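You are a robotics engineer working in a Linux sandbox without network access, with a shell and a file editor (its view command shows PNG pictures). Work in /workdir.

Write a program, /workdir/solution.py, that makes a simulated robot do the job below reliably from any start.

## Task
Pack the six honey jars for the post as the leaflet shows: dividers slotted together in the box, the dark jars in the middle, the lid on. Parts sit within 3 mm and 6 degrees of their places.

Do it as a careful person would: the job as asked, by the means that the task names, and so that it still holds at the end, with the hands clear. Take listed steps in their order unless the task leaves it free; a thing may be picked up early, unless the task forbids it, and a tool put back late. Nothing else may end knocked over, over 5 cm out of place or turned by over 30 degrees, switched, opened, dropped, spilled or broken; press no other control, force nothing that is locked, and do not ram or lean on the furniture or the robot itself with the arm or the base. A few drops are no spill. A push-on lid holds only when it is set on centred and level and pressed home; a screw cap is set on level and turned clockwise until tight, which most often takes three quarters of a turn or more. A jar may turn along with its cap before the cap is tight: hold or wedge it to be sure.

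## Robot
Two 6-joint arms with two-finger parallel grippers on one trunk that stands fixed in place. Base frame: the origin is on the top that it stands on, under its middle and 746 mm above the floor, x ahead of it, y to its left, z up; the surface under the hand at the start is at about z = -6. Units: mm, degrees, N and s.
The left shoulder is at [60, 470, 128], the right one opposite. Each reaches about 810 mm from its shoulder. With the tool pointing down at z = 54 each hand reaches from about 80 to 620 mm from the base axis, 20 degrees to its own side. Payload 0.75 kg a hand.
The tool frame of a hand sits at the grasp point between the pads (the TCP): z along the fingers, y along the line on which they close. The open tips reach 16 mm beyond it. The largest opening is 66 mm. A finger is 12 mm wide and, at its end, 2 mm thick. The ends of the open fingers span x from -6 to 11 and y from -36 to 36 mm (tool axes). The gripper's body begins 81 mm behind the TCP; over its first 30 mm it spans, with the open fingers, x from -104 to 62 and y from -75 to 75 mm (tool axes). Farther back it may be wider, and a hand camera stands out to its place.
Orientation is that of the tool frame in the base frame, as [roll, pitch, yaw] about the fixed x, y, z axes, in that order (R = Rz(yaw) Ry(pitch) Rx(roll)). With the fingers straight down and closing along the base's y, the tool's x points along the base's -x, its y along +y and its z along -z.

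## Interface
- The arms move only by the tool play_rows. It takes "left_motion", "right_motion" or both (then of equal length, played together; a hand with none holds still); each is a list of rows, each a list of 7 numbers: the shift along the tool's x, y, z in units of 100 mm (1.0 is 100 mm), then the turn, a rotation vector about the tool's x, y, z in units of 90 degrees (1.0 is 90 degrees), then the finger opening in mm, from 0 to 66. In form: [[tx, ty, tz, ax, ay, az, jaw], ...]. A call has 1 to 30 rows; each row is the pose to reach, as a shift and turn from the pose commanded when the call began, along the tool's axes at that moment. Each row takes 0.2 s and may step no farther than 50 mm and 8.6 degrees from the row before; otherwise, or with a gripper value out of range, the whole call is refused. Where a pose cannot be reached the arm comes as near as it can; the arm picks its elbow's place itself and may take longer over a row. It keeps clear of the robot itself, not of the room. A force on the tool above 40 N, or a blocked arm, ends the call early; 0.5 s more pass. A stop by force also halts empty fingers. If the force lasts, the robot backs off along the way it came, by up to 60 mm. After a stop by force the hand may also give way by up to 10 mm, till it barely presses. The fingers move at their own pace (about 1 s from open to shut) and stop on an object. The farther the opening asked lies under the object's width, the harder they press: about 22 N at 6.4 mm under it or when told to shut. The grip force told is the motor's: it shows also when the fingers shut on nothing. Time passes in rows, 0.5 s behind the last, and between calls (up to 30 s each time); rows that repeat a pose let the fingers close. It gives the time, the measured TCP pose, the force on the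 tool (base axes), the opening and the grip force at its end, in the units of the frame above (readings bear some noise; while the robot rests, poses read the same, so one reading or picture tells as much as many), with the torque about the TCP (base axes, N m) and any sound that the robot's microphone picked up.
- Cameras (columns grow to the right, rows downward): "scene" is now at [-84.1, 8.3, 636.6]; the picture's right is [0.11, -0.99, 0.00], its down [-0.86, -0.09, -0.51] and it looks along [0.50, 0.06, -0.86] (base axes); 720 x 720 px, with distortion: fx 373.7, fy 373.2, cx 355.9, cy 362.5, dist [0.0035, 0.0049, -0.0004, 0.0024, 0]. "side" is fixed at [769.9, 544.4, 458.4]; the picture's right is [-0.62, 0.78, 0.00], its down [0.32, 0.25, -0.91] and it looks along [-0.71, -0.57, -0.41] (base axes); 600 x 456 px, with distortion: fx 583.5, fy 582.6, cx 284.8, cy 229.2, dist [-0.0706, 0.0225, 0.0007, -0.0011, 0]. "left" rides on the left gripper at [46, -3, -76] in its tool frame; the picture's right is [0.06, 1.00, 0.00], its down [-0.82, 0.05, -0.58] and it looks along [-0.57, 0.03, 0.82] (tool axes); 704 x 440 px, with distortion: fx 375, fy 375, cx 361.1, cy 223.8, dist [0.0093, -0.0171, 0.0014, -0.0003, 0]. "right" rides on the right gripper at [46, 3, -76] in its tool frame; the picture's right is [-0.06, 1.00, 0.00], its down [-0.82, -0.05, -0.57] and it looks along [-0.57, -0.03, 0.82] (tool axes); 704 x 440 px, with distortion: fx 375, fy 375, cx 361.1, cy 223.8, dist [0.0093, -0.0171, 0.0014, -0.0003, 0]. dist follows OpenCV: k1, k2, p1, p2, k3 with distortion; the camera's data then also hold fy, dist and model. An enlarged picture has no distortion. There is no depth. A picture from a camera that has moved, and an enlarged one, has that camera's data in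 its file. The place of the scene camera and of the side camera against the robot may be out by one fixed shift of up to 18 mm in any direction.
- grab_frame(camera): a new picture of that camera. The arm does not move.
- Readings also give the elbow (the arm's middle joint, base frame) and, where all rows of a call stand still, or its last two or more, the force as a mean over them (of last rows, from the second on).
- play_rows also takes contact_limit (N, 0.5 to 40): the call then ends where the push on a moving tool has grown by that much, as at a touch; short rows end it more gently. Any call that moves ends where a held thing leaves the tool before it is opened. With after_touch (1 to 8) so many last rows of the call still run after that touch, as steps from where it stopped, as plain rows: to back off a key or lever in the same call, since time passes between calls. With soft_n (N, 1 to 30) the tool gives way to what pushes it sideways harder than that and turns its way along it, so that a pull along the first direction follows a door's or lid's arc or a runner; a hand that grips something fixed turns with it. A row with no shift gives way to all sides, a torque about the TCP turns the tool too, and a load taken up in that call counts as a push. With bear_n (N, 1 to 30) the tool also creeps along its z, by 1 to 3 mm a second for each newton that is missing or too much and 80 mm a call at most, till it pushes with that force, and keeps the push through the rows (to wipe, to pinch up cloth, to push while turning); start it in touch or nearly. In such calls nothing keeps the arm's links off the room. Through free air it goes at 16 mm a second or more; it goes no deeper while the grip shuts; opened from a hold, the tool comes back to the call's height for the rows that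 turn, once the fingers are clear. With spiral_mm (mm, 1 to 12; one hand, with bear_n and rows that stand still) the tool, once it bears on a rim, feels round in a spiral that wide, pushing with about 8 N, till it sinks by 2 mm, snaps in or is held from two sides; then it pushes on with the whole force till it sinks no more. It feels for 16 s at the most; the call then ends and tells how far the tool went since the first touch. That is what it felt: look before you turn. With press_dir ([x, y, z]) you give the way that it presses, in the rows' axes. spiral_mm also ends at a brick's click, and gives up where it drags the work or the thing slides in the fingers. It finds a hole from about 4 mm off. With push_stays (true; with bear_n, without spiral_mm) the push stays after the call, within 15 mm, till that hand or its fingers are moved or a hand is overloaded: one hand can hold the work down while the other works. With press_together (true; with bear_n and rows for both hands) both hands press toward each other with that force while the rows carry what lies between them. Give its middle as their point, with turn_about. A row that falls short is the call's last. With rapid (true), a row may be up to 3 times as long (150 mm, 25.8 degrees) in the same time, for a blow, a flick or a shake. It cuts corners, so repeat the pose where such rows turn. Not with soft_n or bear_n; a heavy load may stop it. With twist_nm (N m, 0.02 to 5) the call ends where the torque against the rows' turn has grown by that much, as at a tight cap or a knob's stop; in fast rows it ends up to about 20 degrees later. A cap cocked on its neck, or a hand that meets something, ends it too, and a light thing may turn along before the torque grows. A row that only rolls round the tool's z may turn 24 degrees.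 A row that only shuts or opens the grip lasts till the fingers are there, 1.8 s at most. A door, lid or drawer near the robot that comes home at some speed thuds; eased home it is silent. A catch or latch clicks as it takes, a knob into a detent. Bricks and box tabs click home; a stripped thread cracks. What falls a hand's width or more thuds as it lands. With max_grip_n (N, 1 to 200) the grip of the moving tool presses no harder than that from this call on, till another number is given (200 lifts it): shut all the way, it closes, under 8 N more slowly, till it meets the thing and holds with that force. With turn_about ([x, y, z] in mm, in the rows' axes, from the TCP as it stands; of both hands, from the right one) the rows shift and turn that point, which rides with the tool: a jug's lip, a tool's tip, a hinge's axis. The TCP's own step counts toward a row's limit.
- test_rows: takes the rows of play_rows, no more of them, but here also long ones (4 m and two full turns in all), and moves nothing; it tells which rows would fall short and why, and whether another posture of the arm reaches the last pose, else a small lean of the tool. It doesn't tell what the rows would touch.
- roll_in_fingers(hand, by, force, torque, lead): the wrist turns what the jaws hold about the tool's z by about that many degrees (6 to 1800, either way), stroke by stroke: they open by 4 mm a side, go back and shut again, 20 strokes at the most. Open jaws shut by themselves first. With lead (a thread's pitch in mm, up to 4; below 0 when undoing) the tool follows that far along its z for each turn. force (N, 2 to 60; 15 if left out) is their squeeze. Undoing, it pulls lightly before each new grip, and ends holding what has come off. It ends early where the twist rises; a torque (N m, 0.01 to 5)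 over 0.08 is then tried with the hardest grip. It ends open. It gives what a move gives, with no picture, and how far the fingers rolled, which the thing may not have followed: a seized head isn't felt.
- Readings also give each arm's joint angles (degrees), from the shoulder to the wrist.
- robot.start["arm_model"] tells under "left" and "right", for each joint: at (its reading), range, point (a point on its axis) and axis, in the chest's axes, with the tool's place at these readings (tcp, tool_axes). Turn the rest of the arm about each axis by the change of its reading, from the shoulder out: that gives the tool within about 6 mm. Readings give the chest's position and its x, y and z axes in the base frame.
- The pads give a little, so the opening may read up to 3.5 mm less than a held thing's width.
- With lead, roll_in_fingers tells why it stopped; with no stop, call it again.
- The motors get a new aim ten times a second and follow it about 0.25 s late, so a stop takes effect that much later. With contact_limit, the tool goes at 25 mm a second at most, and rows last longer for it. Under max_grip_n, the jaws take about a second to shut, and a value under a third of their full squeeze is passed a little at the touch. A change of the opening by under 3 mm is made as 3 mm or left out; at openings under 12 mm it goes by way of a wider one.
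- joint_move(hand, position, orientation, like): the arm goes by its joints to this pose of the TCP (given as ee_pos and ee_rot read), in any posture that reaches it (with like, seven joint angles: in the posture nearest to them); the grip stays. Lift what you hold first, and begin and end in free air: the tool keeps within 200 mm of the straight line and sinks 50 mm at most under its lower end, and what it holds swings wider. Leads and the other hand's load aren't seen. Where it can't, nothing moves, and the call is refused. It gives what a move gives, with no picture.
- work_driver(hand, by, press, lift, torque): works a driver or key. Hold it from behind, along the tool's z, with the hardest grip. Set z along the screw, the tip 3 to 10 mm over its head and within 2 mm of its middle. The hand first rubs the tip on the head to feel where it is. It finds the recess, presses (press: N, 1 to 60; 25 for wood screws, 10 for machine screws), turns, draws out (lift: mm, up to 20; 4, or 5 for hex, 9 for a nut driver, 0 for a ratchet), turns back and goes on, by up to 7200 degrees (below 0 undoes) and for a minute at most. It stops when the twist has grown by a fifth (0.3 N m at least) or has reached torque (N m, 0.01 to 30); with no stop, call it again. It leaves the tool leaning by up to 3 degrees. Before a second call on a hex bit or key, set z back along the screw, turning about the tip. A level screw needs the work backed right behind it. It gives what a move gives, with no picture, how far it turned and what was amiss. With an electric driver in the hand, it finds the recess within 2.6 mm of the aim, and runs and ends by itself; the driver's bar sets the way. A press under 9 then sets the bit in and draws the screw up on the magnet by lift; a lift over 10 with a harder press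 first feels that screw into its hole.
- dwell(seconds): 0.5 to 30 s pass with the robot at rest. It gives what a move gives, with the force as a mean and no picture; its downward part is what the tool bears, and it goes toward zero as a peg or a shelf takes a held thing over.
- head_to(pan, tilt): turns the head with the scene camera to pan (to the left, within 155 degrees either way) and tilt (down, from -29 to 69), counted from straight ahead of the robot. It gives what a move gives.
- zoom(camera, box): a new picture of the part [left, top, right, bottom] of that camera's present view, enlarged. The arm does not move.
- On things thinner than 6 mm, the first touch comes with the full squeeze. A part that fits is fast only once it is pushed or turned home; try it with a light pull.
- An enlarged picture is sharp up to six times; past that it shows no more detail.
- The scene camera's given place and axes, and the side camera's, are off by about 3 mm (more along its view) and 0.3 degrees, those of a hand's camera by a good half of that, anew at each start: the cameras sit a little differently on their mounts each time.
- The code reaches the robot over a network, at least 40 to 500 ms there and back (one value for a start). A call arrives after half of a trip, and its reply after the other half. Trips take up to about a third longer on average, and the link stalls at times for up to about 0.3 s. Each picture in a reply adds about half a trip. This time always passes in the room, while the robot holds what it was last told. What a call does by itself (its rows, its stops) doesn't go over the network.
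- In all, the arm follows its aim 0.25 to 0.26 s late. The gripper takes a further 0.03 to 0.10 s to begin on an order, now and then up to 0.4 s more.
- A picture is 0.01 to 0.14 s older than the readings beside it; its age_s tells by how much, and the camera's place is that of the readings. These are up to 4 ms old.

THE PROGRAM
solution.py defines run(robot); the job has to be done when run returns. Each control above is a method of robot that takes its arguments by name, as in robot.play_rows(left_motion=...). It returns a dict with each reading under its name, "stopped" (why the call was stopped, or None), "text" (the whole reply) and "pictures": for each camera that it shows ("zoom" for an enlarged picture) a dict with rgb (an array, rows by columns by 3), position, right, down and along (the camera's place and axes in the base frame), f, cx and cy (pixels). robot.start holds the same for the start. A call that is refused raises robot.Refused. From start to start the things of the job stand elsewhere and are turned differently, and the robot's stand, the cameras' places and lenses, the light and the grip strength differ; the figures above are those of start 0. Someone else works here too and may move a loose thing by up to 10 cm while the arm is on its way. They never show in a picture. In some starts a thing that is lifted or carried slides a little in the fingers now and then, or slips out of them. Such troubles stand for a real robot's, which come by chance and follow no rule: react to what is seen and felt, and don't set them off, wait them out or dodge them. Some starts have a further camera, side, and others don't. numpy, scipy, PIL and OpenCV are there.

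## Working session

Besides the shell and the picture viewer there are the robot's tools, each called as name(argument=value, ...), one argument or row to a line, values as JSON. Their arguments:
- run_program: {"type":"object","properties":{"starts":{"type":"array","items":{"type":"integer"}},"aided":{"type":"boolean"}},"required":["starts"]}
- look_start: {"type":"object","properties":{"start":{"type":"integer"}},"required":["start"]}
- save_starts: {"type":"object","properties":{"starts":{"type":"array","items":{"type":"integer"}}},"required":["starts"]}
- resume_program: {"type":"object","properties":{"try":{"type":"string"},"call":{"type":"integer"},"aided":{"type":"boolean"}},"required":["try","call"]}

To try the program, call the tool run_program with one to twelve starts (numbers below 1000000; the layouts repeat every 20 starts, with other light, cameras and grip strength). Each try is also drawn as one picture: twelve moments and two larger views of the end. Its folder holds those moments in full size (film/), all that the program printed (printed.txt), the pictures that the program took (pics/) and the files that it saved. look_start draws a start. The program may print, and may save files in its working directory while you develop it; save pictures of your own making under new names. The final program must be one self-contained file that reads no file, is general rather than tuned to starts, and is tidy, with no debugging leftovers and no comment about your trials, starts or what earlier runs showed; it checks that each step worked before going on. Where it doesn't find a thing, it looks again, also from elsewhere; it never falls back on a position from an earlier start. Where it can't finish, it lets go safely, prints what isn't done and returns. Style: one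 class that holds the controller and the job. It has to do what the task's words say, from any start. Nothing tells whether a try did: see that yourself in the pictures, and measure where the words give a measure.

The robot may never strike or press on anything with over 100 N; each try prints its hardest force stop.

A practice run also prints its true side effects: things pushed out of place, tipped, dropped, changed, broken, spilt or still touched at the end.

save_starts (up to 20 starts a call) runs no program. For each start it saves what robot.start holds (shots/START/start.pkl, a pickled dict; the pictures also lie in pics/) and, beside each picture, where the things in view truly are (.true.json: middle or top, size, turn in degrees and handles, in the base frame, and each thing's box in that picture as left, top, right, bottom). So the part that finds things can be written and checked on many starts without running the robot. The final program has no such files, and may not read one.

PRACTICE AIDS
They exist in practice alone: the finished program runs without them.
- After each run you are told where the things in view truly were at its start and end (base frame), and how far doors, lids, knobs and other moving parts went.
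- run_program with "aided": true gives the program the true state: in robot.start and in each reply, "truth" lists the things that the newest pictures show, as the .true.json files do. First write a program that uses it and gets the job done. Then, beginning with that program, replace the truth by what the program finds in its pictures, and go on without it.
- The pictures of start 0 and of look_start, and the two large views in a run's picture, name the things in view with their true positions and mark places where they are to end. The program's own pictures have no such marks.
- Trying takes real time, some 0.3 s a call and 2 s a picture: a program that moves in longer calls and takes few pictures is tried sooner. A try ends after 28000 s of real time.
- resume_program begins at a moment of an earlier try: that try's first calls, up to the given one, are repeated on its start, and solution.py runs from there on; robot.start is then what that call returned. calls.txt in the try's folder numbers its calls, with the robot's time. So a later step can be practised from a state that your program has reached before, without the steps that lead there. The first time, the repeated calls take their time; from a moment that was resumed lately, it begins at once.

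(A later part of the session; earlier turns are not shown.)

```bash
cd /workdir && cat src/40_see.py
```

```text
    # ------------------------------------------------------------ pictures

    def view_of(self, picture, hand=None, near=False):
        """A picture with its camera model and the robot masked. Unless it is taken from too `near` to show
        much of the top, its colours are counted against the top's."""
        axes = np.transpose([picture["right"], picture["down"], picture["along"]])
        mount = frame(picture["position"], Rotation.from_matrix(axes).as_matrix())
        if hand:
            if self.arm[hand].mount is None:
                self.arm[hand].mount = inverse(self.read_pose(hand)) @ mount
            mount = self.arm[hand].mount
        image = np.asarray(picture["rgb"], np.float32)
        view = SimpleNamespace(hand=hand, mount=mount, centre=np.array([picture["cx"], picture["cy"]]),
                               focal=np.array([picture["f"], picture.get("fy", picture["f"])]),
                               dist=np.array(picture.get("dist", np.zeros(5)), float), traits=None)
        if hand or "scene" not in self.white:
            smooth = cv2.blur(image, (5, 5))
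            if hand:
                colours = smooth[::6, ::6].reshape(-1, 3)
            else:
                top = np.mgrid[-100:380:8, -320:320:8, 0:1].reshape(3, 1, -1).T
                colours = cv2.remap(smooth, self.project(view, top).astype(np.float32), None, cv2.INTER_NEAREST)[:, 0]
            bright = max(np.percentile(colours.mean(1), 85), 20)
            self.white[hand or "scene"] = np.full(3, bright) if near else commonest(colours, 0.6 * bright)
        view.image = (image / self.white[hand or "scene"]).astype(np.float32)
        view.clear = ~(self.finger_mask(view) if hand else self.arm_mask(view))
        return view

    def cover(self, view, hulls):
        mask = np.zeros(view.image.shape[:2], np.uint8)
        for points in hulls:
            pixels = np.clip(self.project(view, points), -9000, 9000).astype(np.int32)
            cv2.fillConvexPoly(mask, cv2.convexHull(pixels), 1)
        return mask

    def finger_hulls(self, hand):
        return [apply(self.pose[hand], (part + Y * self.width(hand) / 2) * [1, side, 1])
                for part in (FINGER_WEDGE, FINGER_KNUCKLE) for side in (1, -1)]

    def finger_mask(self, view):
        mask = self.cover(view, self.finger_hulls(view.hand))
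        smooth = cv2.blur(view.image, (5, 5))
        black = (smooth.max(2) < 0.4) & (np.ptp(smooth, axis=2) < 0.06)
        mask |= cv2.dilate(mask, np.ones((15, 15))) & black
        return cv2.dilate(mask, np.ones((7, 7))) > 0

    def arm_mask(self, view):
        hulls, cube = [], corners([-36] * 3, [36] * 3)
        for hand, arm in self.arm.items():
            tool, _, points = self.forward(hand, arm.joints + arm.error[:6])
            points = points + self.pose[hand][:3, 3] - tool[:3, 3]
            hulls += [np.vstack([cube + points[a], cube + points[b]]) for a, b in ((1, 2), (2, 4))]
            hulls += [apply(self.pose[hand], corners(*part)) for part in HAND_BLOCKS] + self.finger_hulls(hand)
        return cv2.dilate(self.cover(view, hulls), np.ones((9, 9))) > 0

    def hand_view(self, hand, near=True):
        return self.view_of(self.robot.grab_frame(camera=hand)["pictures"][hand], hand, near)

    def take_overview(self):
        self.overview = self.view_of(self.robot.grab_frame(camera="scene")["pictures"]["scene"])
        self.closer = []

    def close_view(self, middle, radius):
        """An enlarged scene picture of a ball."""
        points = middle + compass(8) * radius
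        pixels = self.project(self.overview, points)
        size = np.array(self.overview.clear.shape[::-1])
        half = int(np.clip(np.ptp(pixels, axis=0).max() / 2, size.min() / 12, size.min() / 2))
        u, v = np.clip((pixels.min(0) + pixels.max(0)) / 2, half, size - half).astype(int).tolist()
        reply = self.robot.zoom(camera="scene", box=[u - half, v - half, u + half, v + half])
        return self.view_of(reply["pictures"]["zoom"])

    def view_round(self, middle, radius):
        """An enlarged view of a ball; one taken since the last overview serves again if it holds it."""
        for view in self.closer:
            pixels = self.project(view, middle + compass(8) * (radius + 8))
            if np.all((pixels > 0) & (pixels < view.clear.shape[::-1])) and np.ptp(pixels[:, 0]) > len(view.clear) / 4:
                return view
        self.closer.append(self.close_view(middle, max(radius + 15, 130)))
        return self.closer[-1]

    def box_view(self):
        return self.view_round(apply(self.pose["box"], Z * BOX_H), SHAPES["lid"].radius)

    # ------------------------------------------------------------ finding things

    def traits(self, view, points):
        """Log brightness, log R/B and log G/R at a grid of points; like no colour where they don't show."""
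        if view.traits is None:
            logs = np.log(cv2.GaussianBlur(view.image, (0, 0), 0.4 + view.focal[0] / 1200) + 0.04)
            view.traits = np.dstack([logs.mean(2), logs[..., 0] - logs[..., 2], logs[..., 1] - logs[..., 0]])
            view.traits[~view.clear] = (0, 0, 3)
        pixels = self.project(view, points).astype(np.float32)
        return cv2.remap(view.traits, pixels, None, cv2.INTER_LINEAR, borderValue=(0, 0, 3))

    def likeness(self, view, kind, poses, patches=None):
        """How well the picture's colours agree (0 to 1) with a part at each of `poses`.

        What is seen edge-on or lies behind a known jar counts as undecided.
        """
        poses, eye = np.reshape(poses, (-1, 4, 4)), self.camera_pose(view)[:3, 3]
        rotations, origins = poses[:, :3, :3].transpose(0, 2, 1), poses[:, None, :3, 3]
        jars = [apply(self.world(name), Z * 42) - eye for name in self.shape if kind_of(name) in JARS]
        jars, samples, lights = np.reshape(jars, (-1, 3)), [], []
        for spot in SHAPES[kind].patches[:patches]:
            points, normals = origins + spot.points @ rotations, spot.normals @ rotations
            traits = self.traits(view, points) - (1 - np.maximum(normals[..., 2:], 0)) * SHADE
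            far = dot(points - eye, points - eye)[..., None]
            hidden = (far > dot(jars, jars)) & (dot(jars, jars) - ((points - eye) @ jars.T) ** 2 / far < 28 ** 2)
            facing = np.maximum(dot(normals, unit(eye - origins)), 0) ** 2
            weights = facing * ~hidden.any(2) / (facing.sum(1, keepdims=True) + 0.15)
            samples.append((spot, traits, weights))
            if spot.present:
                lights.append(dot(traits[..., 0] - COLOURS[spot.colour][0][0], weights))
        light = np.clip(np.mean(lights, 0), -0.4, 0.3)[:, None, None] * X
        score = np.ones(len(poses))
        for spot, traits, weights in samples:
            share = 0.55 + dot(resemblance(traits - light, spot.colour) - 0.55, weights)
            score *= share if spot.present else 1 - share
        return score

    def candidates(self, view, kind, resting):
        """The likeliest poses, by colour, of a part that rests in a given way."""
        model, step = SHAPES[kind], 4 if kind in JARS else 7
        grid, spot = self.ground(step), model.patches[0]
        near = resemblance(self.traits(view, grid + apply(resting.poses[0], model.middle)), spot.colour) > 0.3
        grid = grid[depth_in(~near) * step < model.radius]
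        if not len(grid):
            return []
        shifts = np.zeros((len(grid), 4, 4))
        shifts[:, :3, 3] = grid
        scores = np.hstack([[self.likeness(view, kind, pose + part) for pose in resting.poses]
                            for part in np.array_split(shifts, len(grid) // 2000 + 1)])
        found = []
        while len(found) < 8 and scores.max() > 0.08:
            i, j = np.unravel_index(scores.argmax(), scores.shape)
            self.log("candidate", kind, grid[j], i, scores[i, j])  # DEV
            found.append(resting.poses[i] + shifts[j])
            scores[:, np.linalg.norm(grid - grid[j], axis=1) < 30] = 0
        return found

    def ground(self, step):
        """A grid of points on the top, as far as the hands reach."""
        x, y = np.mgrid[GROUND[0]:GROUND[2]:step, GROUND[1]:GROUND[3]:step]
        return np.dstack([x, y, np.full(x.shape, self.level)])

    def confirm(self, view, name, guesses, doubt, least, passes=1, samples=12):
        """Fits a part from each of `guesses` and keeps it in mind if its edges are really there."""
        best = (least, None)
        for guess in guesses:
            self.remember(name, guess)
            for _ in range(passes):
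                share, count = self.fit([(view, [name])], {name: doubt})[view.hand or "scene", name]
                if share < 0.3:
                    break
            if share > best[0] and count >= samples:
                best = (share, self.pose[name])
            if best[0] > 0.88:
                break
        self.forget(name)
        if best[1] is not None:
            self.remember(name, best[1])
        return best[1] is not None

    def along_sight(self, view, pose, doubt, depth):
        """Adds to the uncertainty of a pose so much along the line on which a view sees it."""
        along = np.r_[depth * unit((self.camera_pose(view) - pose)[:3, 3]) @ pose[:3, :3], 0, 0, 0]
        return np.linalg.cholesky(doubt @ doubt.T + np.outer(along, along))

    def home_in(self, view, kind, guess, resting):
        """Takes a closer look at a guess. Where the part may lean, poses round it are tried too."""
        if not self.lacking(kind) or (kind in JARS and self.taken(kind, guess)):
            return
        name, model = self.new_name(kind), SHAPES[kind]
        middle, doubt, guesses = apply(guess, model.middle), about(model.middle, resting.doubt), [guess]
        if not view.hand:
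            view = self.view_round(middle, model.radius)
        if not resting.steady:
            back = unit(self.camera_pose(view)[:3, 3] - middle)
            poses = np.array([frame(back * self.random.uniform(-15, 75)) @ stepped(guess, doubt @ step)
                              for step in self.random.normal(size=(600, 6))])
            guesses += list(poses[np.argsort(-self.likeness(view, kind, poses))[:8]])
            doubt = self.along_sight(view, guess, 0.6 * doubt, 15)
        if self.confirm(view, name, guesses, doubt, resting.least, passes=2 if resting.steady else 3, samples=36):
            if self.likeness(view, kind, self.pose[name], 1)[0] < 0.25:
                self.forget(name)

    def loose(self, kind):
        return [name for name in self.held_by(None) if name.startswith(f"{kind} loose")]

    def new_name(self, kind):
        return f"{kind} loose {len(self.loose(kind))}"

    def lacking(self, kind):
        """Whether fewer loose things of a kind are known than there must be."""
        empty = [place for place in PLACES if kind_of(place) == kind and place not in self.pose]
        return len(self.loose(kind)) < (len(empty) if kind in HANDLING else 1)

    def taken(self, kind, pose):
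        """Whether a known part fills the middle of one at this pose."""
        middle = apply(pose, SHAPES[kind].middle)[None]
        return any(distance_to_block(apply(inverse(self.world(name)), middle), *part) < 6
                   for name, model in self.shape.items() if kind_of(name) in HANDLING for part in model.blocks)

    def search(self, view, kind):
        """Locates the loose things of a kind, and of its family; the likelier ways to rest come first."""
        if kind in CARDS:
            return self.search_rack(view)
        for resting, kind in itertools.product(RESTS[kind], JARS if kind in JARS else [kind]):
            for guess in self.candidates(view, kind, resting) if self.lacking(kind) else ():
                self.home_in(view, kind, guess, resting)

    def search_rack(self, view):
        """Locates the dividers that stand in the holders on their board."""
        if any(map(self.lacking, CARDS)):
            self.search(view, "board")
        for board in map(self.world, self.loose("board")):
            near = view if view.hand else self.view_round(board[:3, 3], SHAPES["board"].radius)
            board = board @ upright([0, 0, BOARD_T], 0 if board[0, 1] > 0 else 180)
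            for slot, kind in enumerate(("long", "short", "short")):
                guess = board @ frame(Y * (-5 - RACK_PITCH * slot))
                if self.lacking(kind) and not self.taken(kind, guess):
                    self.confirm(near, self.new_name(kind), [guess], [6, 1, 0.5, 1, 0.1, 0.5], 0.6)

    def seek(self, kind):
        """Names of the loose things of a kind. If none is known, the hands go and look round."""
        for hand, (ahead, aside, inward) in itertools.product(HANDS, LOOKOUTS):
            if self.loose(kind):
                break
            self.clear_hands()
            if kind != "box":
                self.calibrate(hand)
            lookout = fingers_down([ahead, SIDE[hand] * aside, 200], -SIDE[hand] * inward)
            self.move(hand, lookout @ frame(rotation=turn(Y * -15)))
            self.search(self.hand_view(hand, near=False), kind)
            self.take_overview()
            self.search(self.overview, kind)
        self.clear_hands()
        if not self.loose(kind):
            raise RuntimeError(f"no {TITLES[kind]} is to be seen")
        return self.loose(kind)

    def under_lid(self, *poses):
        """Whether the lid may lie over any of these poses."""
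        lids = [self.world(name) for name in self.shape if kind_of(name) == "lid"]
        return any(np.linalg.norm((lid - pose)[:2, 3]) < 130 for lid in lids for pose in poses)

    def find_box(self):
        """Locates the box where it was last, or else anywhere; its ends keep their meaning."""
        last = self.pose.get("box")
        if last is not None:
            share, _ = self.fit([(self.box_view(), ["box"])], {"box": [4, 4, 0.1, 0.02, 0.02, 3]})["scene", "box"]
            if share > 0.75:
                return
            self.pose["box"] = last
            if self.under_lid(last):
                return
        self.search(self.overview, "box")
        found = self.pose[self.seek("box")[0]]
        self.forget(*self.loose("box"))
        doubt = [8, 8, 8, 0.3, 0.3, 3]
        if last is not None:
            turned = wrapped(yaw_of(found) - yaw_of(last), 180)
            found = last @ upright(step_between(last, found)[:3] * [1, 1, 0], turned)
            doubt = [8, 8, 0.1, 0.02, 0.02, 3]
        self.remember("box", found)
        self.closer = []
        self.fit([(self.box_view(), ["box"])], {"box": doubt})
        self.level = self.pose["box"][2, 3]

    def inspect(self, place):
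        """Sees whether a place in the box is filled. A part that sits there wrongly counts as loose."""
        view, pose = self.box_view(), self.pose["box"] @ PLACES[place]
        guesses = [pose] + ([self.world(place)] if place in self.pose else [])
        self.forget(place)
        for kind in JARS if kind_of(place) in JARS else [kind_of(place)]:
            name, how = self.new_name(kind), HANDLING[kind]
            doubt = [0.7, 0.4, 1.5, 0.7, 1, 0.3] if kind in CARDS else [1.5, 1.5, 2, 1, 1, kind == "lid"]
            likely = kind in CARDS or self.likeness(view, kind, pose, 1)[0] > 0.4
            if likely and self.confirm(view, name, guesses, doubt, 0.55):
                miss = step_between(pose, self.pose[name])
                self.log("in box", place, kind, miss, tilt_of(self.pose[name]))  # DEV
                if kind == kind_of(place) and abs(miss[2]) < how.seated and tilt_of(self.pose[name]) < 4:
                    self.forget(*(self.loose(kind) if kind == "lid" else [name]))
                    self.remember(place, pose, "box")
                    self.fit([(view, [place])], {place: how.play})
                return

    def map_ground(self):
        """Maps the space round each point of the top, and how high things that aren't known may rise."""
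        grid = self.ground(CELL)
        traits = self.traits(self.overview, grid)
        seen = self.in_sight(self.overview, grid.reshape(-1, 3)).reshape(grid.shape[:2])
        even = cv2.morphologyEx(traits[..., 0], cv2.MORPH_GRADIENT, np.ones((3, 3))) < 0.18
        bare = (resemblance(traits, "grey") > 0.3) & even & seen
        known = cv2.dilate(opened((resemblance(traits, "wood") > 0.1) | ~seen, 3), np.ones((7, 7)))
        regions = cv2.connectedComponents(opened(bare | known, 9))[1]
        main = np.bincount(regions[regions > 0], minlength=1).argmax()
        self.space, self.clutter = CELL * depth_in(bare), np.minimum(2 * CELL * depth_in(regions != main), 200)

    def concealed(self, place):
        """Whether a place is out of the scene camera's sight: a cell under the lid, a divider among jars."""
        if kind_of(place) in CARDS:
            return place in self.pose and any(kind_of(name) in JARS for name in self.held_by("box"))
        return kind_of(place) in JARS and self.under_lid(self.pose["box"], self.pose["box"] @ PLACES[place])

    def survey(self):
        """With the hands aside, finds the box, what is packed in it and what is still loose."""
        self.take_overview()
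        jars = [(kind, self.pose[name]) for kind in JARS for name in self.loose(kind)]
        self.forget(*(name for name in self.held_by(None) if name != "box"))
        self.search(self.overview, "lid")
        self.find_box()
        for place in reversed(PLACES):
            if not self.concealed(place) and self.holder.get(place) not in HANDS:
                self.inspect(place)
        for kind, pose in jars:
            self.home_in(self.overview, kind, pose, JAR_RESTS[0])
        for kind in ("lid", "long", "light"):
            self.search(self.overview, kind)
        self.map_ground()
```

```bash
cd /workdir && sed -n 2420,2457p runs/035_start65/log.txt | cut -c1-260; grep -n "" runs/035_start65/calls.txt | sed -n '1128,1162p' | cut -c1-330; cat dev/tail.py
```

```text
[1133 808] candidate light [200. 100. -8.57] 21 0.14
[1133 808] fit#893 s:lilo0=0.59/55 light loose 0[ 2.7 6.6 1.7 15.1 -1.2 -0. ]
[1133 808] fit#894 s:lilo0=0.62/58 light loose 0[-2. 1.5 0.2 -0.3 0.6 -0. ]
[1133 808] fit#895 s:lilo0=0.89/84 light loose 0[-2.7 6.2 0. 0.6 0.2 -0. ]
[1133 808] ===== light jar 4
[1133 808] plan light jar 4 72.64 15.00 7.64 right set down 58.40 45.00 [ 6.72 0. 64.6 ] [123.11 23.7 114.9 -61.44 64.97 108.23] [107.48 25.19 101.96 -17.44 99.35 -13.71]
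[1135 819] joints [-1. 1. 1. -1. -1. 1.] [ 0.12 0.12 0.17 -0.31 0.15 0.31] [-0.03 -0.03 -0. 0.07 0.02 -0.1 ] 111.94
[1136 819] fit#896 r:bo=0.49/34 r:shdi2=0.43/10 r:shdi1=0.84/43 r:lodi=0.67/2 r:lilo0=0.23/16 r:lija3=0.80/24 r:lija2=0.85/28 r:lija1=0.75/41 r:daja2=0.94/31 r:daja1=0.63/36 r:lilo0=0.90/76 right[-0.2 -0.1 0. -0. -0.2 -0.2] light loose 0[-1.7 0.3 0.2 -0.1 0.6 
[1137 822] joints [-1. 1. 1. -1. -1. 1.] [-0.12 -0.13 0.25 -0.3 0.07 0.15] [-0. -0. 0.04 -0.01 0.06 -0.01] 113.28
[1137 822] settle [-1.06 -1.5 0.74 0.14 -0.25 0.01]
[1138 822] joints [-1. 0. 0. -1. 1. 0.] [-0.01 0.06 -0.05 -0.11 -0.05 0.01] [-0.03 -0.03 0.1 -0.08 0.07 0.02] 113.33
[1138 822] settle [-0.18 0.44 0.28 -0.32 -0.16 -0.06]
[1139 822] fit#897 r:bo=0.27/17 r:shdi2=0.57/12 r:shdi1=0.71/36 r:lilo0=0.06/3 r:lija3=0.79/23 r:lija2=0.90/26 r:lija1=0.85/41 r:daja2=0.77/23 r:daja1=0.71/36 r:lilo0=0.90/70 right[-0.5 -0.1 0.3 0.1 0.1 -0.2] light loose 0[-0.1 -0. 0.2 0.1 0.2 -0. ]
[1140 825] joints [-1. 1. 1. -1. -1. 1.] [ 0.07 -0.01 -0.18 -0.09 0.34 -0.06] [-0.03 -0.03 0.09 -0.1 0.05 0.02] 114.86
[1140 825] settle [-1.26 0.1 -0.85 0.13 -0.24 -0.04]
[1142] !! None {'right hand out of reach, approached as far as the arm can': "row 1 (row 1: the arm would meet the robot's body; short by 10.0 mm and 1.0 degrees)"}
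PRINT Setback: the right hand falls short
[1143] truth ('light honey jar', 19.0, -76.0, 16.0, -50.0, 90)
[1144] !! None {'right hand out of reach, approached as far as the arm can': "row 1 (row 1: the arm would meet the robot's body; short by 23.0 mm and 1.0 degrees)"}
PRINT Setback: the right hand falls short
[1145] truth ('light honey jar', 19.0, -77.0, 16.0, -50.0, 90)
[1146] !! None {'right hand out of reach, approached as far as the arm can': "row 1 (row 1: the arm would meet the robot's body; short by 25.0 mm and 1.0 degrees)"}
PRINT Setback: the right hand falls short
[1148] !! None {'right hand out of reach, approached as far as the arm can': "row 1 (row 1: the arm would meet the robot's body; short by 25.0 mm and 1.0 degrees)"}
PRINT Setback: the right hand falls short
[1150] !! None {'right hand out of reach, approached as far as the arm can': "row 1 (row 1: the arm would meet the robot's body; short by 25.0 mm and 1.0 degrees)"}
PRINT Setback: the right hand falls short
[1152] !! None {'right hand out of reach, approached as far as the arm can': "row 1 (row 1: the arm would meet the robot's body; short by 25.0 mm and 1.0 degrees)"}
PRINT Setback: the right hand falls short
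[1154] !! None {'right hand out of reach, approached as far as the arm can': "row 1 (row 1: the arm would meet the robot's body; short by 24.0 mm and 1.0 degrees)"}
PRINT Setback: the right hand falls short
[1156] !! None {'right hand out of reach, approached as far as the arm can': "row 1 (row 1: the arm would meet the robot's body; short by 24.0 mm and 1.0 degrees)"}
PRINT Setback: the right hand falls short
[1157] !! None {'right hand out of reach, approached as far as the arm can': "row 1 (row 1: the arm would meet the robot's body; short by 24.0 mm and 2.0 degrees)"}
PRINT Setback: the right hand falls short
[1159] !! None {'right hand out of reach, approached as far as the arm can': "row 1 (row 1: the arm would meet the robot's body; short by 24.0 mm and 1.0 degrees)"}
PRINT Setback: the right hand falls short
PRINT Not done: light jar 4, lid on top
1128:1128 807.6 s play_rows
1129:1129 808.4 s play_rows
1130:1130 808.6 s grab_frame
1131:1131 809.7 s zoom
1132:1132 810.1 s zoom
1133:1133 810.6 s zoom
1134:1134 818.1 s play_rows
1135:1135 819.2 s play_rows
1136:1136 819.3 s grab_frame
1137:1137 821.5 s play_rows
1138:1138 822.5 s play_rows
1139:1139 822.7 s grab_frame
1140:1140 825.0 s play_rows
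1141:1141 827.2 s play_rows
1142:1142 828.2 s play_rows
1143:1143 829.0 s joint_move
1144:1144 829.9 s play_rows
1145:1145 830.8 s joint_move
1146:1146 831.7 s play_rows
1147:1147 832.6 s joint_move
1148:1148 833.5 s play_rows
1149:1149 834.4 s joint_move
1150:1150 835.3 s play_rows
1151:1151 836.2 s joint_move
1152:1152 837.1 s play_rows
1153:1153 838.0 s joint_move
1154:1154 838.9 s play_rows
1155:1155 839.9 s joint_move
1156:1156 840.8 s play_rows
1157:1157 841.7 s play_rows
1158:1158 842.5 s joint_move
1159:1159 843.5 s play_rows


# ---- development logging
import pickle, traceback, time
np.set_printoptions(precision=2, suppress=True, linewidth=200)
_LOG, _FITS, _PICS = [], [], []
def _log(self, *a):
    _LOG.append(f"[{getattr(self.robot,'n',0)} {self.reading['time_s']:.0f}] " + " ".join(" ".join((f"{x:.2f}" if isinstance(x, float) else str(x)).split()) for x in a))
HoneyPacker.log = _log
_fit, _view = HoneyPacker.fit, HoneyPacker.view_of
def _view2(self, picture, hand=None, near=False):
    v = _view(self, picture, hand, near); v.n = getattr(self.robot,'n',0); v.white = self.white[hand or 'scene']; return v
def _fit2(self, sightings, free, tries=24):
    before = dict(self.pose)
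    q = _fit(self, sightings, free, tries)
    _FITS.append(dict(before=before, after=dict(self.pose), holder=dict(self.holder), free=free, tries=tries,
        views=[({**{k: x for k, x in vars(v).items() if k not in ('image', 'traits', 'clear')}, 'clear': cv2.imencode('.png', v.clear.astype(np.uint8))[1]}, list(n)) for v, n in sightings]))
    self.log(f"fit#{len(_FITS)-1}", " ".join(f"{k[0][0]}:{''.join(w[:2] for w in k[1].split())}={v[0]:.2f}/{v[1]}" for k, v in q.items() if v[1] or (k[1] in free and self.holder.get(k[1]) != 'box')),
             *(f"{n}{step_between(before[n], self.pose[n]).round(1)}" for n in free if self.holder.get(n) != 'box' or len(free) == 1))
    return q
HoneyPacker.fit, HoneyPacker.view_of = _fit2, _view2
class _R:
    def __init__(s, r):
        s.r, s.n, s.start, s.Refused, s.truth = r, 0, r.start, r.Refused, {}
    def __getattr__(s, k):
        def f(**a):
            s.n += 1
            out = getattr(s.r, k)(**a)
            extra = {x: y for x, y in out.items() if x not in s.start and 'allow' not in x and 'mean' not in x and x not in ('truth','pictures')} if k == 'play_rows' else None
            if k == 'test_rows': _LOG.append(f"[{s.n}] test {list(a)} {len(list(a.values())[0])} {out['text'][:150]}")
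            if out.get('stopped') or extra: _LOG.append(f"[{s.n}] !! {out.get('stopped')} {extra}")
            for t in out.get('truth') or []:
                key = (t['name'], *t['centre'], t.get('yaw'), t.get('tilt'))
                if key not in s.truth and 'shirt' not in key[0] and k != 'play_rows':
                    s.truth[key] = 1; _LOG.append(f"[{s.n}] truth {key}")
            return out
        return f
_print = print
def print(*a):
    _LOG.append("PRINT " + " ".join(map(str, a))); _print(*a)
def run(robot):
    t0 = time.time(); c0 = time.process_time()
    try:
        HoneyPacker(_R(robot)).run()
    except Exception:
        _LOG.append(traceback.format_exc()); _print(traceback.format_exc()[-200:])
    _print(f"real {time.time()-t0:.0f} cpu {time.process_time()-c0:.0f}")
    open('log.txt', 'w').write("\n".join(_LOG) + "\n"); pickle.dump(_FITS, open('fits.pkl', 'wb'))
```

```bash
cd /workdir && cat src/00_head.py; ls runs/035_start65 runs/035_start65/film
```

```text
"""Packs six honey jars into a gift box: dividers, dark jars, light jars, lid.

The arms are too soft to be trusted blind, so every part, and each hand, is located by
fitting the edges of its known shape to camera pictures. All poses live in the frame of
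the scene camera ("world"); a running estimate of each arm's error maps them to the
frame of the motor readings. Units: mm, degrees, N.
"""
import itertools
from types import SimpleNamespace

import cv2
import numpy as np
from scipy.linalg import block_diag
from scipy.ndimage import gaussian_filter1d
from scipy.spatial.transform import Rotation

X, Y, Z = np.eye(3)
HANDS = ("left", "right")
SIDE = {"left": 1, "right": -1}
OTHER = {"left": "right", "right": "left"}

# The parts. Each has its origin in the middle of its underside and its length along x.
BOX_L, BOX_W, BOX_H = 167.0, 115.0, 40.0
WALL, LINER, FLOOR, GROOVE, PITCH = 3.0, 4.0, 4.0, 4.2, 52.0
LONG_L, SHORT_L, CARD_T, CARD_H = 159.0, 107.0, 3.0, 36.0
LID_L, LID_W, LID_H, FIN_L, FIN_T, FIN_TOP = 177.0, 125.0, 49.0, 90.0, 6.0, 77.0
JAR_R, JAR_H, CAP_R, CAP_H = 23.0, 66.0, 19.2, 13.0
BOARD_L, BOARD_W, BOARD_T, RACK_PITCH = 200.0, 290.0, 8.0, 50.0

# The work area: its least and greatest x and y, the cell size of its maps, and from where a hand
# looks over it (ahead, aside, turned inward).
GROUND, CELL = (-100, -520, 660, 520), 5
LOOKOUTS = ((280, 330, 20), (280, 130, 40), (220, 220, 130))

# How the inner side of an edge differs from the outer, as weights on the log of R, G, B.
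WARMER = np.array([1.0, 0.0, -1.0]) / 0.3
GREENER = np.array([-1.0, 1.0, 0.0]) / 0.3
BRIGHTER = np.ones(3) / 3 / 0.18
DARKER = -BRIGHTER
UNLIKE = np.zeros(3)

# Colours of level faces against the grey top: mean and spread of log brightness, log R/B and log G/R.
COLOURS = {
    "card": ((-0.5, 0.82, -0.29), (0.6, 0.18, 0.08)),
    "wood": ((-0.3, 0.47, -0.18), (0.4, 0.11, 0.07)),
    "green": ((-0.9, -0.05, 0.37), (0.6, 0.2, 0.13)),
    "gold": ((0.0, 1.15, -0.2), (0.3, 0.28, 0.07)),
    "black": ((-0.85, -0.05, 0.0), (0.38, 0.16, 0.08)),
    "label": ((0.47, 0.1, -0.03), (0.3, 0.15, 0.08)),
    "amber": ((-0.05, 1.05, -0.35), (0.3, 0.35, 0.09)),
    "brown": ((-0.65, 0.32, -0.22), (0.35, 0.35, 0.16)),
    "grey": ((-0.15, 0.0, 0.0), (0.4, 0.12, 0.07)),
}
SHADE = np.array([-0.8, 0.25, -0.09])  # what an upright face adds to these

# The hand, in tool axes. A finger's y counts from its pad.
PAD = np.array([1.5, 0.0, 8.0])
FINGER_WEDGE = np.array([[7, 0, 17], [7, 2, 16], [-2, 0, 17], [16, 25, -32], [16, 6, -32], [-27, 7, -52],
                         [-2, 20, -55]], float)
FINGER_KNUCKLE = np.array([[23, 8, -43], [23, 27, -42], [20, 34, -44], [14, 36, -47], [1, 39, -57],
                           [3, 7, -57]], float)
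FINGER_OUTLINE = (((7.3, 3.0, 17.8), (14.7, 18.6, -18.5), X),
                  ((-2.1, 0.1, 16.7), (-23.2, 5.9, -41.9), -Y),
                  ((5.7, 0.1, 16.8), (-2.6, 0.1, 16.7), -Y))
HAND_BLOCKS = (((-32, -78, -112), (32, 78, -68)), ((-45, -40, -215), (35, 40, -100)),
               ((-112, -25, -160), (-30, 25, -85)), ((30, -14, -112), (64, 14, -76)))
JOINTS = [0, 1, 3, 4, 5, 6]
SHOULDER, ELBOW, WRIST_BEND, WRIST_ROLL = 1, 2, 4, 5
STRETCHED = 22.0  # the elbow and the wrist stay bent by more than this
OPEN, LET_GO = 66.0, 9.0  # the widest opening, and by how much the fingers open to let go
ROW_UNITS = np.array([100, 100, 100, 90, 90, 90])
SCATTER = np.array([0.35, 0.35, 0.35, 0.12, 0.12, 0.12])  # of the pose that the motors aim at
REMAINDER = np.array([0.8, 0.8, 0.8, 0.25, 0.25, 0.25])  # pose error that the arm model leaves


# ---------------------------------------------------------------- geometry

def turn(vector):
    """Rotation matrix of a rotation vector in degrees."""
    return cv2.Rodrigues(np.radians(np.array(vector, float)))[0]


def turn_vector(matrix):
    return Rotation.from_matrix(matrix).as_rotvec(degrees=True)


def frame(position=(0, 0, 0), rotation=None):
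    pose = np.eye(4)
    pose[:3, 3] = position
    if rotation is not None:
        pose[:3, :3] = rotation
    return pose


def upright(position, yaw=0.0):
    return frame(position, turn(Z * yaw))


def fingers_down(position, heading=0.0):
    """Tool pose with the fingers down and the hand camera looking along `heading`."""
    return frame(position, turn(Z * heading) @ np.diag([-1.0, 1.0, -1.0]))


def inverse(pose):
    return frame(-pose[:3, :3].T @ pose[:3, 3], pose[:3, :3].T)


def apply(pose, points):
    return np.asarray(points, float) @ pose[:3, :3].T + pose[:3, 3]


def raised(pose, height):
    return frame(Z * height) @ pose


def backed(tool, distance):
    return tool @ frame(-Z * distance)


def stepped(pose, step):
    """`pose` after a shift and turn (six numbers) along its own axes."""
    return pose @ frame(step[:3], turn(step[3:]))


def step_between(start, end):
    change = inverse(start) @ end
    return np.r_[change[:3, 3], turn_vector(change[:3, :3])]


def gap_between(start, end):
    """Shift and turn from one pose to another, along the axes they are given in."""
    return np.r_[end[:3, 3] - start[:3, 3], turn_vector(end[:3, :3] @ start[:3, :3].T)]


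def about(point, spread):
    """Uncertainty of a pose, as a matrix, whose turns go round `point` and not its origin."""
    matrix = np.eye(6)
    matrix[:3, 3:] = np.radians(np.cross(point, np.eye(3))).T
    return matrix * np.maximum(spread, 1e-4)


def yaw_of(pose):
    return np.degrees(np.arctan2(pose[1, 0], pose[0, 0]))


def tilt_of(pose):
    return np.degrees(np.arccos(np.clip(pose[2, 2], -1, 1)))


def wrapped(angle, period=360.0):
    return (angle + period / 2) % period - period / 2


def unit(vectors):
    return vectors / np.maximum(np.linalg.norm(vectors, axis=-1, keepdims=True), 1e-9)


def dot(a, b):
    return np.sum(a * b, axis=-1)


def resemblance(traits, colour):
    """How well (0 to 1) the traits of a level face agree with a colour."""
    mean, spread = COLOURS[colour]
    return 1 / (1 + (np.sum(((traits - mean) / spread) ** 2, -1) / 3.5) ** 3)


def commonest(colours, least):
    """The colour whose hue is the most frequent among those that are brighter than `least`."""
    logs = np.log(colours + 1)
    hues = logs[:, ::2] - logs[:, 1:2]
    trials = hues[::len(hues) // 200]
    alike = (np.linalg.norm(hues - trials[:, None], axis=2) < 0.06) & (colours.mean(1) >= least)
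    return np.median(colours[alike[alike.sum(1).argmax()]], 0)


def overall(qualities):
    """Share of matched edge samples among the things that were found at all."""
    found = [(share, count) for share, count in qualities if count]
    return sum(count for _, count in found) / max(1, sum(count / share for share, count in found))


def opened(mask, size):
    return cv2.morphologyEx(np.uint8(mask), cv2.MORPH_OPEN, np.ones((size, size)))


def depth_in(mask):
    """For each cell, how many cells it lies from the nearest one outside `mask`."""
    return np.minimum(cv2.distanceTransform(np.uint8(mask), cv2.DIST_L2, 3), max(mask.shape))


def on_map(values, points):
    """What a map of the work area holds under `points`."""
    cells = np.clip((points[:, :2] - GROUND[:2]) / CELL, 0, np.array(values.shape) - 1).astype(int)
    return values[tuple(cells.T)]


def corners(low, high):
    return np.array([[x, y, z] for x in (low[0], high[0]) for y in (low[1], high[1])
                     for z in (low[2], high[2])], float)


def wires(vertices, count):
    """Points along the lines between all pairs of `vertices`."""
    a, b = np.triu_indices(len(vertices), 1)
    return np.linspace(vertices[a], vertices[b], count).reshape(-1, 3)


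def distance_to_block(points, low, high):
    """Distance of the nearest point from an axis-aligned block; below zero inside it."""
    beyond = np.maximum(low - points, points - high)
    return np.min(np.linalg.norm(np.maximum(beyond, 0), axis=1) + np.minimum(beyond.max(1), 0))


def hits_block(origin, ends, low, high):
    """Which of the segments from `origin` to `ends` pass through an axis-aligned block."""
    way = ends - origin
    way = np.where(np.abs(way) < 1e-9, 1e-9, way)
    a, b = (low - origin) / way, (high - origin) / way
    enter, leave = np.minimum(a, b).max(1), np.maximum(a, b).min(1)
    return (enter < leave) & (enter < 1) & (leave > 0)


runs/035_start65:
calls.txt
film
film.png
fits.pkl
log.txt
pics
printed.txt
solution.py

runs/035_start65/film:
00_0s.png
01_48s.png
02_96s.png
03_135s.png
04_198s.png
05_282s.png
06_411s.png
07_489s.png
08_569s.png
09_613s.png
10_706s.png
11_844s.png
```

View /workdir/runs/035_start65/film/11_844s.png

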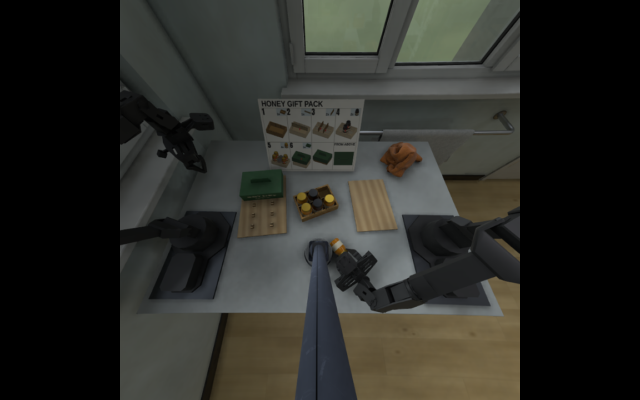

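```bash
cd /workdir && cat runs/035_start70/printed.txt | cut -c1-200 | head -60; grep -n "plan\|PRINT\|!!\|=====\|truth.*dark" runs/035_start70/log.txt | cut -c1-260 | tail -50; ls runs/035_start70/film
```

```text
Setback: TEST dark jar 1 0.3
Setback: the dark jar is no longer where it was seen
Setback: the dark jar is no longer where it was seen
Setback: the dark jar is no longer where it was seen
Setback: the dark jar is no longer where it was seen
Setback: the dark jar is no longer where it was seen
Setback: the dark jar is no longer where it was seen
Setback: the dark jar is no longer where it was seen
Not done: dark jar 2, light jar 1, light jar 2, light jar 3, light jar 4, lid on top
real 586 cpu 70
11:[2] truth ('dark honey jar', 185.0, -176.0, 31.0, 97.0, 0)
12:[2] truth ('dark honey jar', 368.0, -277.0, 31.0, 1.0, 0)
80:[11 8] ===== long divider
81:[11 8] plan long divider 23.36 17.67 5.69 left insert 14.00 20.00 [ 4.15 0. 34. ] [ 53.32 18.08 106.61 -13.69 71.11 -34.93] [ 76.04 36.71 75.35 -20.92 72.31 -72.9 ]
85:[13 21] plan long divider 23.24 17.67 5.57 left insert 14.00 20.00 [ 4.15 0. 34. ] [ 53.73 16.93 110.56 -14.32 68.59 -34.94] [ 76.95 35.26 79.98 -21.69 69.71 -72.02]
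192:[64 80] ===== short divider 1
193:[64 80] plan short divider 1 6.05 0.43 0.12 left insert 14.00 0.00 [19.5 0. 35. ] [ 54.27 4.32 125.79 -0.67 50.36 -40.83] [71.32 37.17 73.79 -0.84 69.48 4.92]
274:[98 129] ===== short divider 2
275:[98 129] plan short divider 2 5.96 0.38 0.08 left insert 14.00 0.00 [19.5 0. 35. ] [ 62.11 -0.54 132.03 -1. 48.95 -32.63] [65.43 36.78 74.33 -0.75 69.35 -0.83]
353:[133 180] ===== dark jar 1
354:[133 180] plan dark jar 1 1.35 0.03 1.31 right insert 58.40 0.00 [ 1.5 0. 68. ] [ 30.12 9.16 109.28 -0.2 61.62 0.17] [70.65 40.43 59.45 -0.37 80.38 1.01]
358:[135 187] plan dark jar 1 1.00 0.04 0.96 right insert 58.40 0.00 [ 1.5 0. 68. ] [ 30.93 9.15 110.71 2.32 59.64 0.83] [71.47 40.75 60.33 2.13 78.62 1.7 ]
368:PRINT Setback: TEST dark jar 1 0.3
373:[146] truth ('dark honey jar', 298.0, -181.0, 36.0, -5.0, 24)
455:[155 214] ===== dark jar 1
461:[160 214] plan dark jar 1 2.02 0.12 1.90 right insert 58.40 0.00 [ 1.5 0. 68. ] [ 66.42 0.76 121.53 1.98 57.37 6.43] [71.06 41.55 58.26 2.04 80.04 1.18]
472:[170] truth ('dark honey jar', 228.0, 42.0, 117.0, 106.0, 0)
473:[170] truth ('dark honey jar', 298.0, -180.0, 36.0, -4.0, 23)
479:[174] truth ('dark honey jar', 230.0, 43.0, 67.0, 106.0, 0)
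500:[185] truth ('dark honey jar', 229.0, 43.0, 58.0, 106.0, 1)
504:[188] truth ('dark honey jar', 229.0, 43.0, 31.0, 106.0, 0)
511:[192] truth ('dark honey jar', 227.0, 41.0, 28.0, 105.0, 1)
518:[199] truth ('dark honey jar', 227.0, 42.0, 27.0, 104.0, 0)
543:[203 287] ===== dark jar 2
544:[203 287] plan dark jar 2 16.35 16.25 0.10 right insert 58.40 0.00 [ 1.5 0. 68. ] [ 35.16 3.37 133.27 48.11 26.13 -38.34] [67.11 33.22 73.1 2. 73.57 -2.64]
548:PRINT Setback: the dark jar is no longer where it was seen
575:[214 301] ===== dark jar 2
590:[228 301] plan dark jar 2 16.00 15.91 0.10 right insert 58.40 0.00 [ 1.5 0. 68. ] [ 35.21 3.35 133.25 47.94 26.1 -38.14] [67.11 33.23 73.09 2. 73.57 -2.64]
594:PRINT Setback: the dark jar is no longer where it was seen
622:[239 318] ===== dark jar 2
637:[253 318] plan dark jar 2 18.97 15.24 3.73 right insert 58.40 20.00 [-1.33 0. 68.03] [ 40.39 9.08 119.11 14.69 45.49 146.42] [ 62.41 23.1 92.72 17.42 48.68 -45.92]
641:PRINT Setback: the dark jar is no longer where it was seen
668:[266 346] ===== dark jar 2
683:[280 346] plan dark jar 2 19.20 15.47 3.73 right insert 58.40 20.00 [-1.33 0. 68.03] [ 40.45 9.02 119.12 14.62 45.51 146.55] [ 62.41 23.1 92.72 17.42 48.69 -45.93]
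687:PRINT Setback: the dark jar is no longer where it was seen
714:[293 374] ===== dark jar 2
729:[307 374] plan dark jar 2 21.97 14.12 7.86 right insert 58.40 30.00 [-2.7 0. 67.68] [ 42.71 13.78 111.2 7.97 57.16 153.35] [ 57.31 23.31 95.53 35.55 48.33 -77.23]
733:PRINT Setback: the dark jar is no longer where it was seen
760:[320 401] ===== dark jar 2
775:[334 401] plan dark jar 2 21.97 14.12 7.86 right insert 58.40 30.00 [-2.7 0. 67.68] [ 42.72 13.78 111.2 7.94 57.16 153.38] [ 57.31 23.31 95.53 35.55 48.33 -77.23]
779:PRINT Setback: the dark jar is no longer where it was seen
806:[347 428] ===== dark jar 2
821:[361 428] plan dark jar 2 27.98 26.32 1.66 right insert 58.40 10.00 [ 0.09 0. 68.14] [ 37.98 5.34 126.73 26.1 34.4 134.58] [66.99 26.51 85.19 2.28 58.19 -2.85]
825:PRINT Setback: the dark jar is no longer where it was seen
828:PRINT Not done: dark jar 2, light jar 1, light jar 2, light jar 3, light jar 4, lid on top
00_0s.png
01_21s.png
02_54s.png
03_79s.png
04_113s.png
05_137s.png
06_180s.png
07_235s.png
08_317s.png
09_365s.png
10_428s.png
11_459s.png
```

```bash
cd /workdir && sed -n '530,548p;570,594p;637,641p;729,733p' runs/035_start70/log.txt | grep -v "test \[" | cut -c1-330
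```

```text
[201 287] fit#184 s:dalo0=0.90/70 dark loose 0[-0.4 0.1 -0. -0.5 -1. 0. ]
[201 287] in box dark jar 1 dark [-0.39 0.12 -0.02 -0.46 -1.02 0. ] 1.43
[201 287] fit#185 s:daja1=0.91/70 dark jar 1[-1.2 0.5 -0.1 -0. -0. 0. ]
[202 287] fit#186 s:lilo0=0.93/87 light loose 0[-0.1 0. 0.1 -0. -0. -0. ]
[202 287] fit#187 s:lilo0=0.93/87 light loose 0[-0. 0. 0. -0. -0. -0.]
[203 287] fit#188 s:lilo1=0.95/89 light loose 1[-0. 0. 0. -0. 0. 0.]
[203 287] fit#189 s:lilo1=0.95/89 light loose 1[-0. -0. 0. -0. -0. -0.]
[203 287] fit#190 s:lilo2=0.94/88 light loose 2[-0.3 0.1 0.5 -0.1 -0. -0. ]
[203 287] fit#191 s:lilo2=0.93/87 light loose 2[-0.1 0. 0.1 -0. -0. -0. ]
[203 287] fit#192 s:lilo3=0.97/91 light loose 3[-0. 0. 0. -0. -0. 0.]
[203 287] fit#193 s:lilo3=0.97/91 light loose 3[-0. 0. 0. -0. -0. -0.]
[203 287] fit#194 s:dalo0=0.79/54 dark loose 0[-0.3 -0.9 -1.1 -0. 0. 0. ]
[203 287] fit#195 s:dalo0=0.79/54 dark loose 0[-0.3 -0.3 -0.3 -0. 0. -0. ]
[203 287] ===== dark jar 2
[203 287] plan dark jar 2 16.35 16.25 0.10 right insert 58.40 0.00 [ 1.5 0. 68. ] [ 35.16 3.37 133.27 48.11 26.13 -38.34] [67.11 33.22 73.1 2. 73.57 -2.64]
[204 294] joints [ 1. 1. 1. 1. -1. -1.] [ 0.05 0.11 0.05 -0.09 0.15 0.26] [-0.1 -0.12 -0.08 0.06 -0.08 -0.07] 133.92
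[205 294] fit#196 r:bo=0.34/15 r:shdi2=0.81/34 r:shdi1=1.00/8 r:lodi=0.65/17 r:daja1=0.86/6 r:lilo0=0.82/69 r:lilo1=0.76/16 r:lilo2=0.33/14 r:dalo0=0.23/10 right[ 0.2 -2. 1. -0.8 0.6 0.3] dark loose 0[-0.6 1.7 0.3 1.6 1.2 0. ]
[205 294] fit#197 r:bo=0.34/15 r:shdi2=0.81/34 r:shdi1=1.00/8 r:lodi=0.65/17 r:daja1=0.86/6 r:lilo0=0.83/69 r:lilo1=0.76/16 r:lilo2=0.33/14 r:dalo0=0.36/15 right[ 0.2 -2. 1. -0.8 0.6 0.3] dark loose 0[-1.6 3.7 8.8 0.7 0.1 -0. ]
PRINT Setback: the dark jar is no longer where it was seen
[214 301] fit#208 s:lilo2=0.94/88 light loose 2[-0. -0. 0.1 -0. -0. 0. ]
[214 301] fit#209 s:lilo3=0.97/91 light loose 3[-0.1 0.1 0.2 -0. -0. 0. ]
[214 301] fit#210 s:lilo3=0.97/91 light loose 3[-0. 0. 0.1 -0. -0. 0. ]
[214 301] fit#211 s:dalo0=0.81/55 dark loose 0[-0. 0. 0. -0. 0. -0.]
[214 301] fit#212 s:dalo0=0.81/55 dark loose 0[-0. -0. 0. -0. 0. -0.]
[214 301] ===== dark jar 2
[228 301] plan dark jar 2 16.00 15.91 0.10 right insert 58.40 0.00 [ 1.5 0. 68. ] [ 35.21 3.35 133.25 47.94 26.1 -38.14] [67.11 33.23 73.09 2. 73.57 -2.64]
[229 311] joints [ 1. 1. 1. 1. -1. -1.] [-0.22 -0.01 0. 0.28 0.28 -0.54] [0. 0. 0. 0. 0. 0.] 133.95
[230 311] fit#213 r:bo=0.53/23 r:shdi2=0.79/33 r:shdi1=1.00/8 r:lodi=0.80/20 r:daja1=0.29/2 r:lilo0=0.83/67 r:lilo1=0.86/18 r:lilo2=0.36/16 r:dalo0=0.34/15 right[ 0.3 -1.9 0.6 -0.9 0.6 0.2] dark loose 0[-0.9 7.1 5.5 2.5 0.1 0. ]
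[230 311] fit#214 r:bo=0.53/23 r:shdi2=0.79/33 r:shdi1=1.00/8 r:lodi=0.84/21 r:daja1=0.29/2 r:lilo0=0.84/67 r:lilo1=0.86/18 r:lilo2=0.36/16 r:dalo0=0.36/16 right[ 0.3 -1.9 0.5 -0.9 0.6 0.2] dark loose 0[ 2.1 2. 2.5 -1.1 -0.6 0. ]
PRINT Setback: the dark jar is no longer where it was seen
[253 318] plan dark jar 2 18.97 15.24 3.73 right insert 58.40 20.00 [-1.33 0. 68.03] [ 40.39 9.08 119.11 14.69 45.49 146.42] [ 62.41 23.1 92.72 17.42 48.68 -45.92]
[255 333] joints [ 1. 1. 1. 1. -1. -1.] [-0.02 0.02 -0.03 -0.17 0.01 0.31] [0. 0. 0. 0. 0. 0.] 116.08
[256 333] fit#231 r:lilo1=0.93/82 r:lilo2=0.54/44 r:lilo3=1.00/33 r:dalo0=0.22/17 right[ 0.9 1.3 0.7 -0.1 0.1 0.1] dark loose 0[ 2.6 -0.2 -1. -2.9 -2.3 0. ]
[256 333] fit#232 r:lilo1=0.93/82 r:lilo2=0.56/45 r:lilo3=1.00/33 r:dalo0=0.16/13 right[ 0.9 1.3 0.8 -0.1 0. 0.1] dark loose 0[ 2.6 9.6 -1. 0. -0.3 0. ]
PRINT Setback: the dark jar is no longer where it was seen
[307 374] plan dark jar 2 21.97 14.12 7.86 right insert 58.40 30.00 [-2.7 0. 67.68] [ 42.71 13.78 111.2 7.97 57.16 153.35] [ 57.31 23.31 95.53 35.55 48.33 -77.23]
[309 388] joints [ 1. 1. 1. 1. -1. -1.] [ 0.06 -0.08 0.09 0.05 0.26 -0.09] [0. 0. 0. 0. 0. 0.] 106.08
[310 388] fit#265 r:lilo0=0.44/4 r:lilo1=0.91/81 r:lilo2=0.63/46 r:lilo3=0.81/29 r:dalo0=0.24/18 right[ 1.5 1.6 0.7 0. -0. -0.1] dark loose 0[ 3.9 2.6 -3.5 1.3 -3.2 -0. ]
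[310 388] fit#266 r:lilo0=0.44/4 r:lilo1=0.91/81 r:lilo2=0.63/46 r:lilo3=0.81/29 r:dalo0=0.25/18 right[ 1.5 1.5 0.7 0. -0. -0.1] dark loose 0[ 0.4 -1.5 -3.4 -1.2 1.2 -0. ]
PRINT Setback: the dark jar is no longer where it was seen
```

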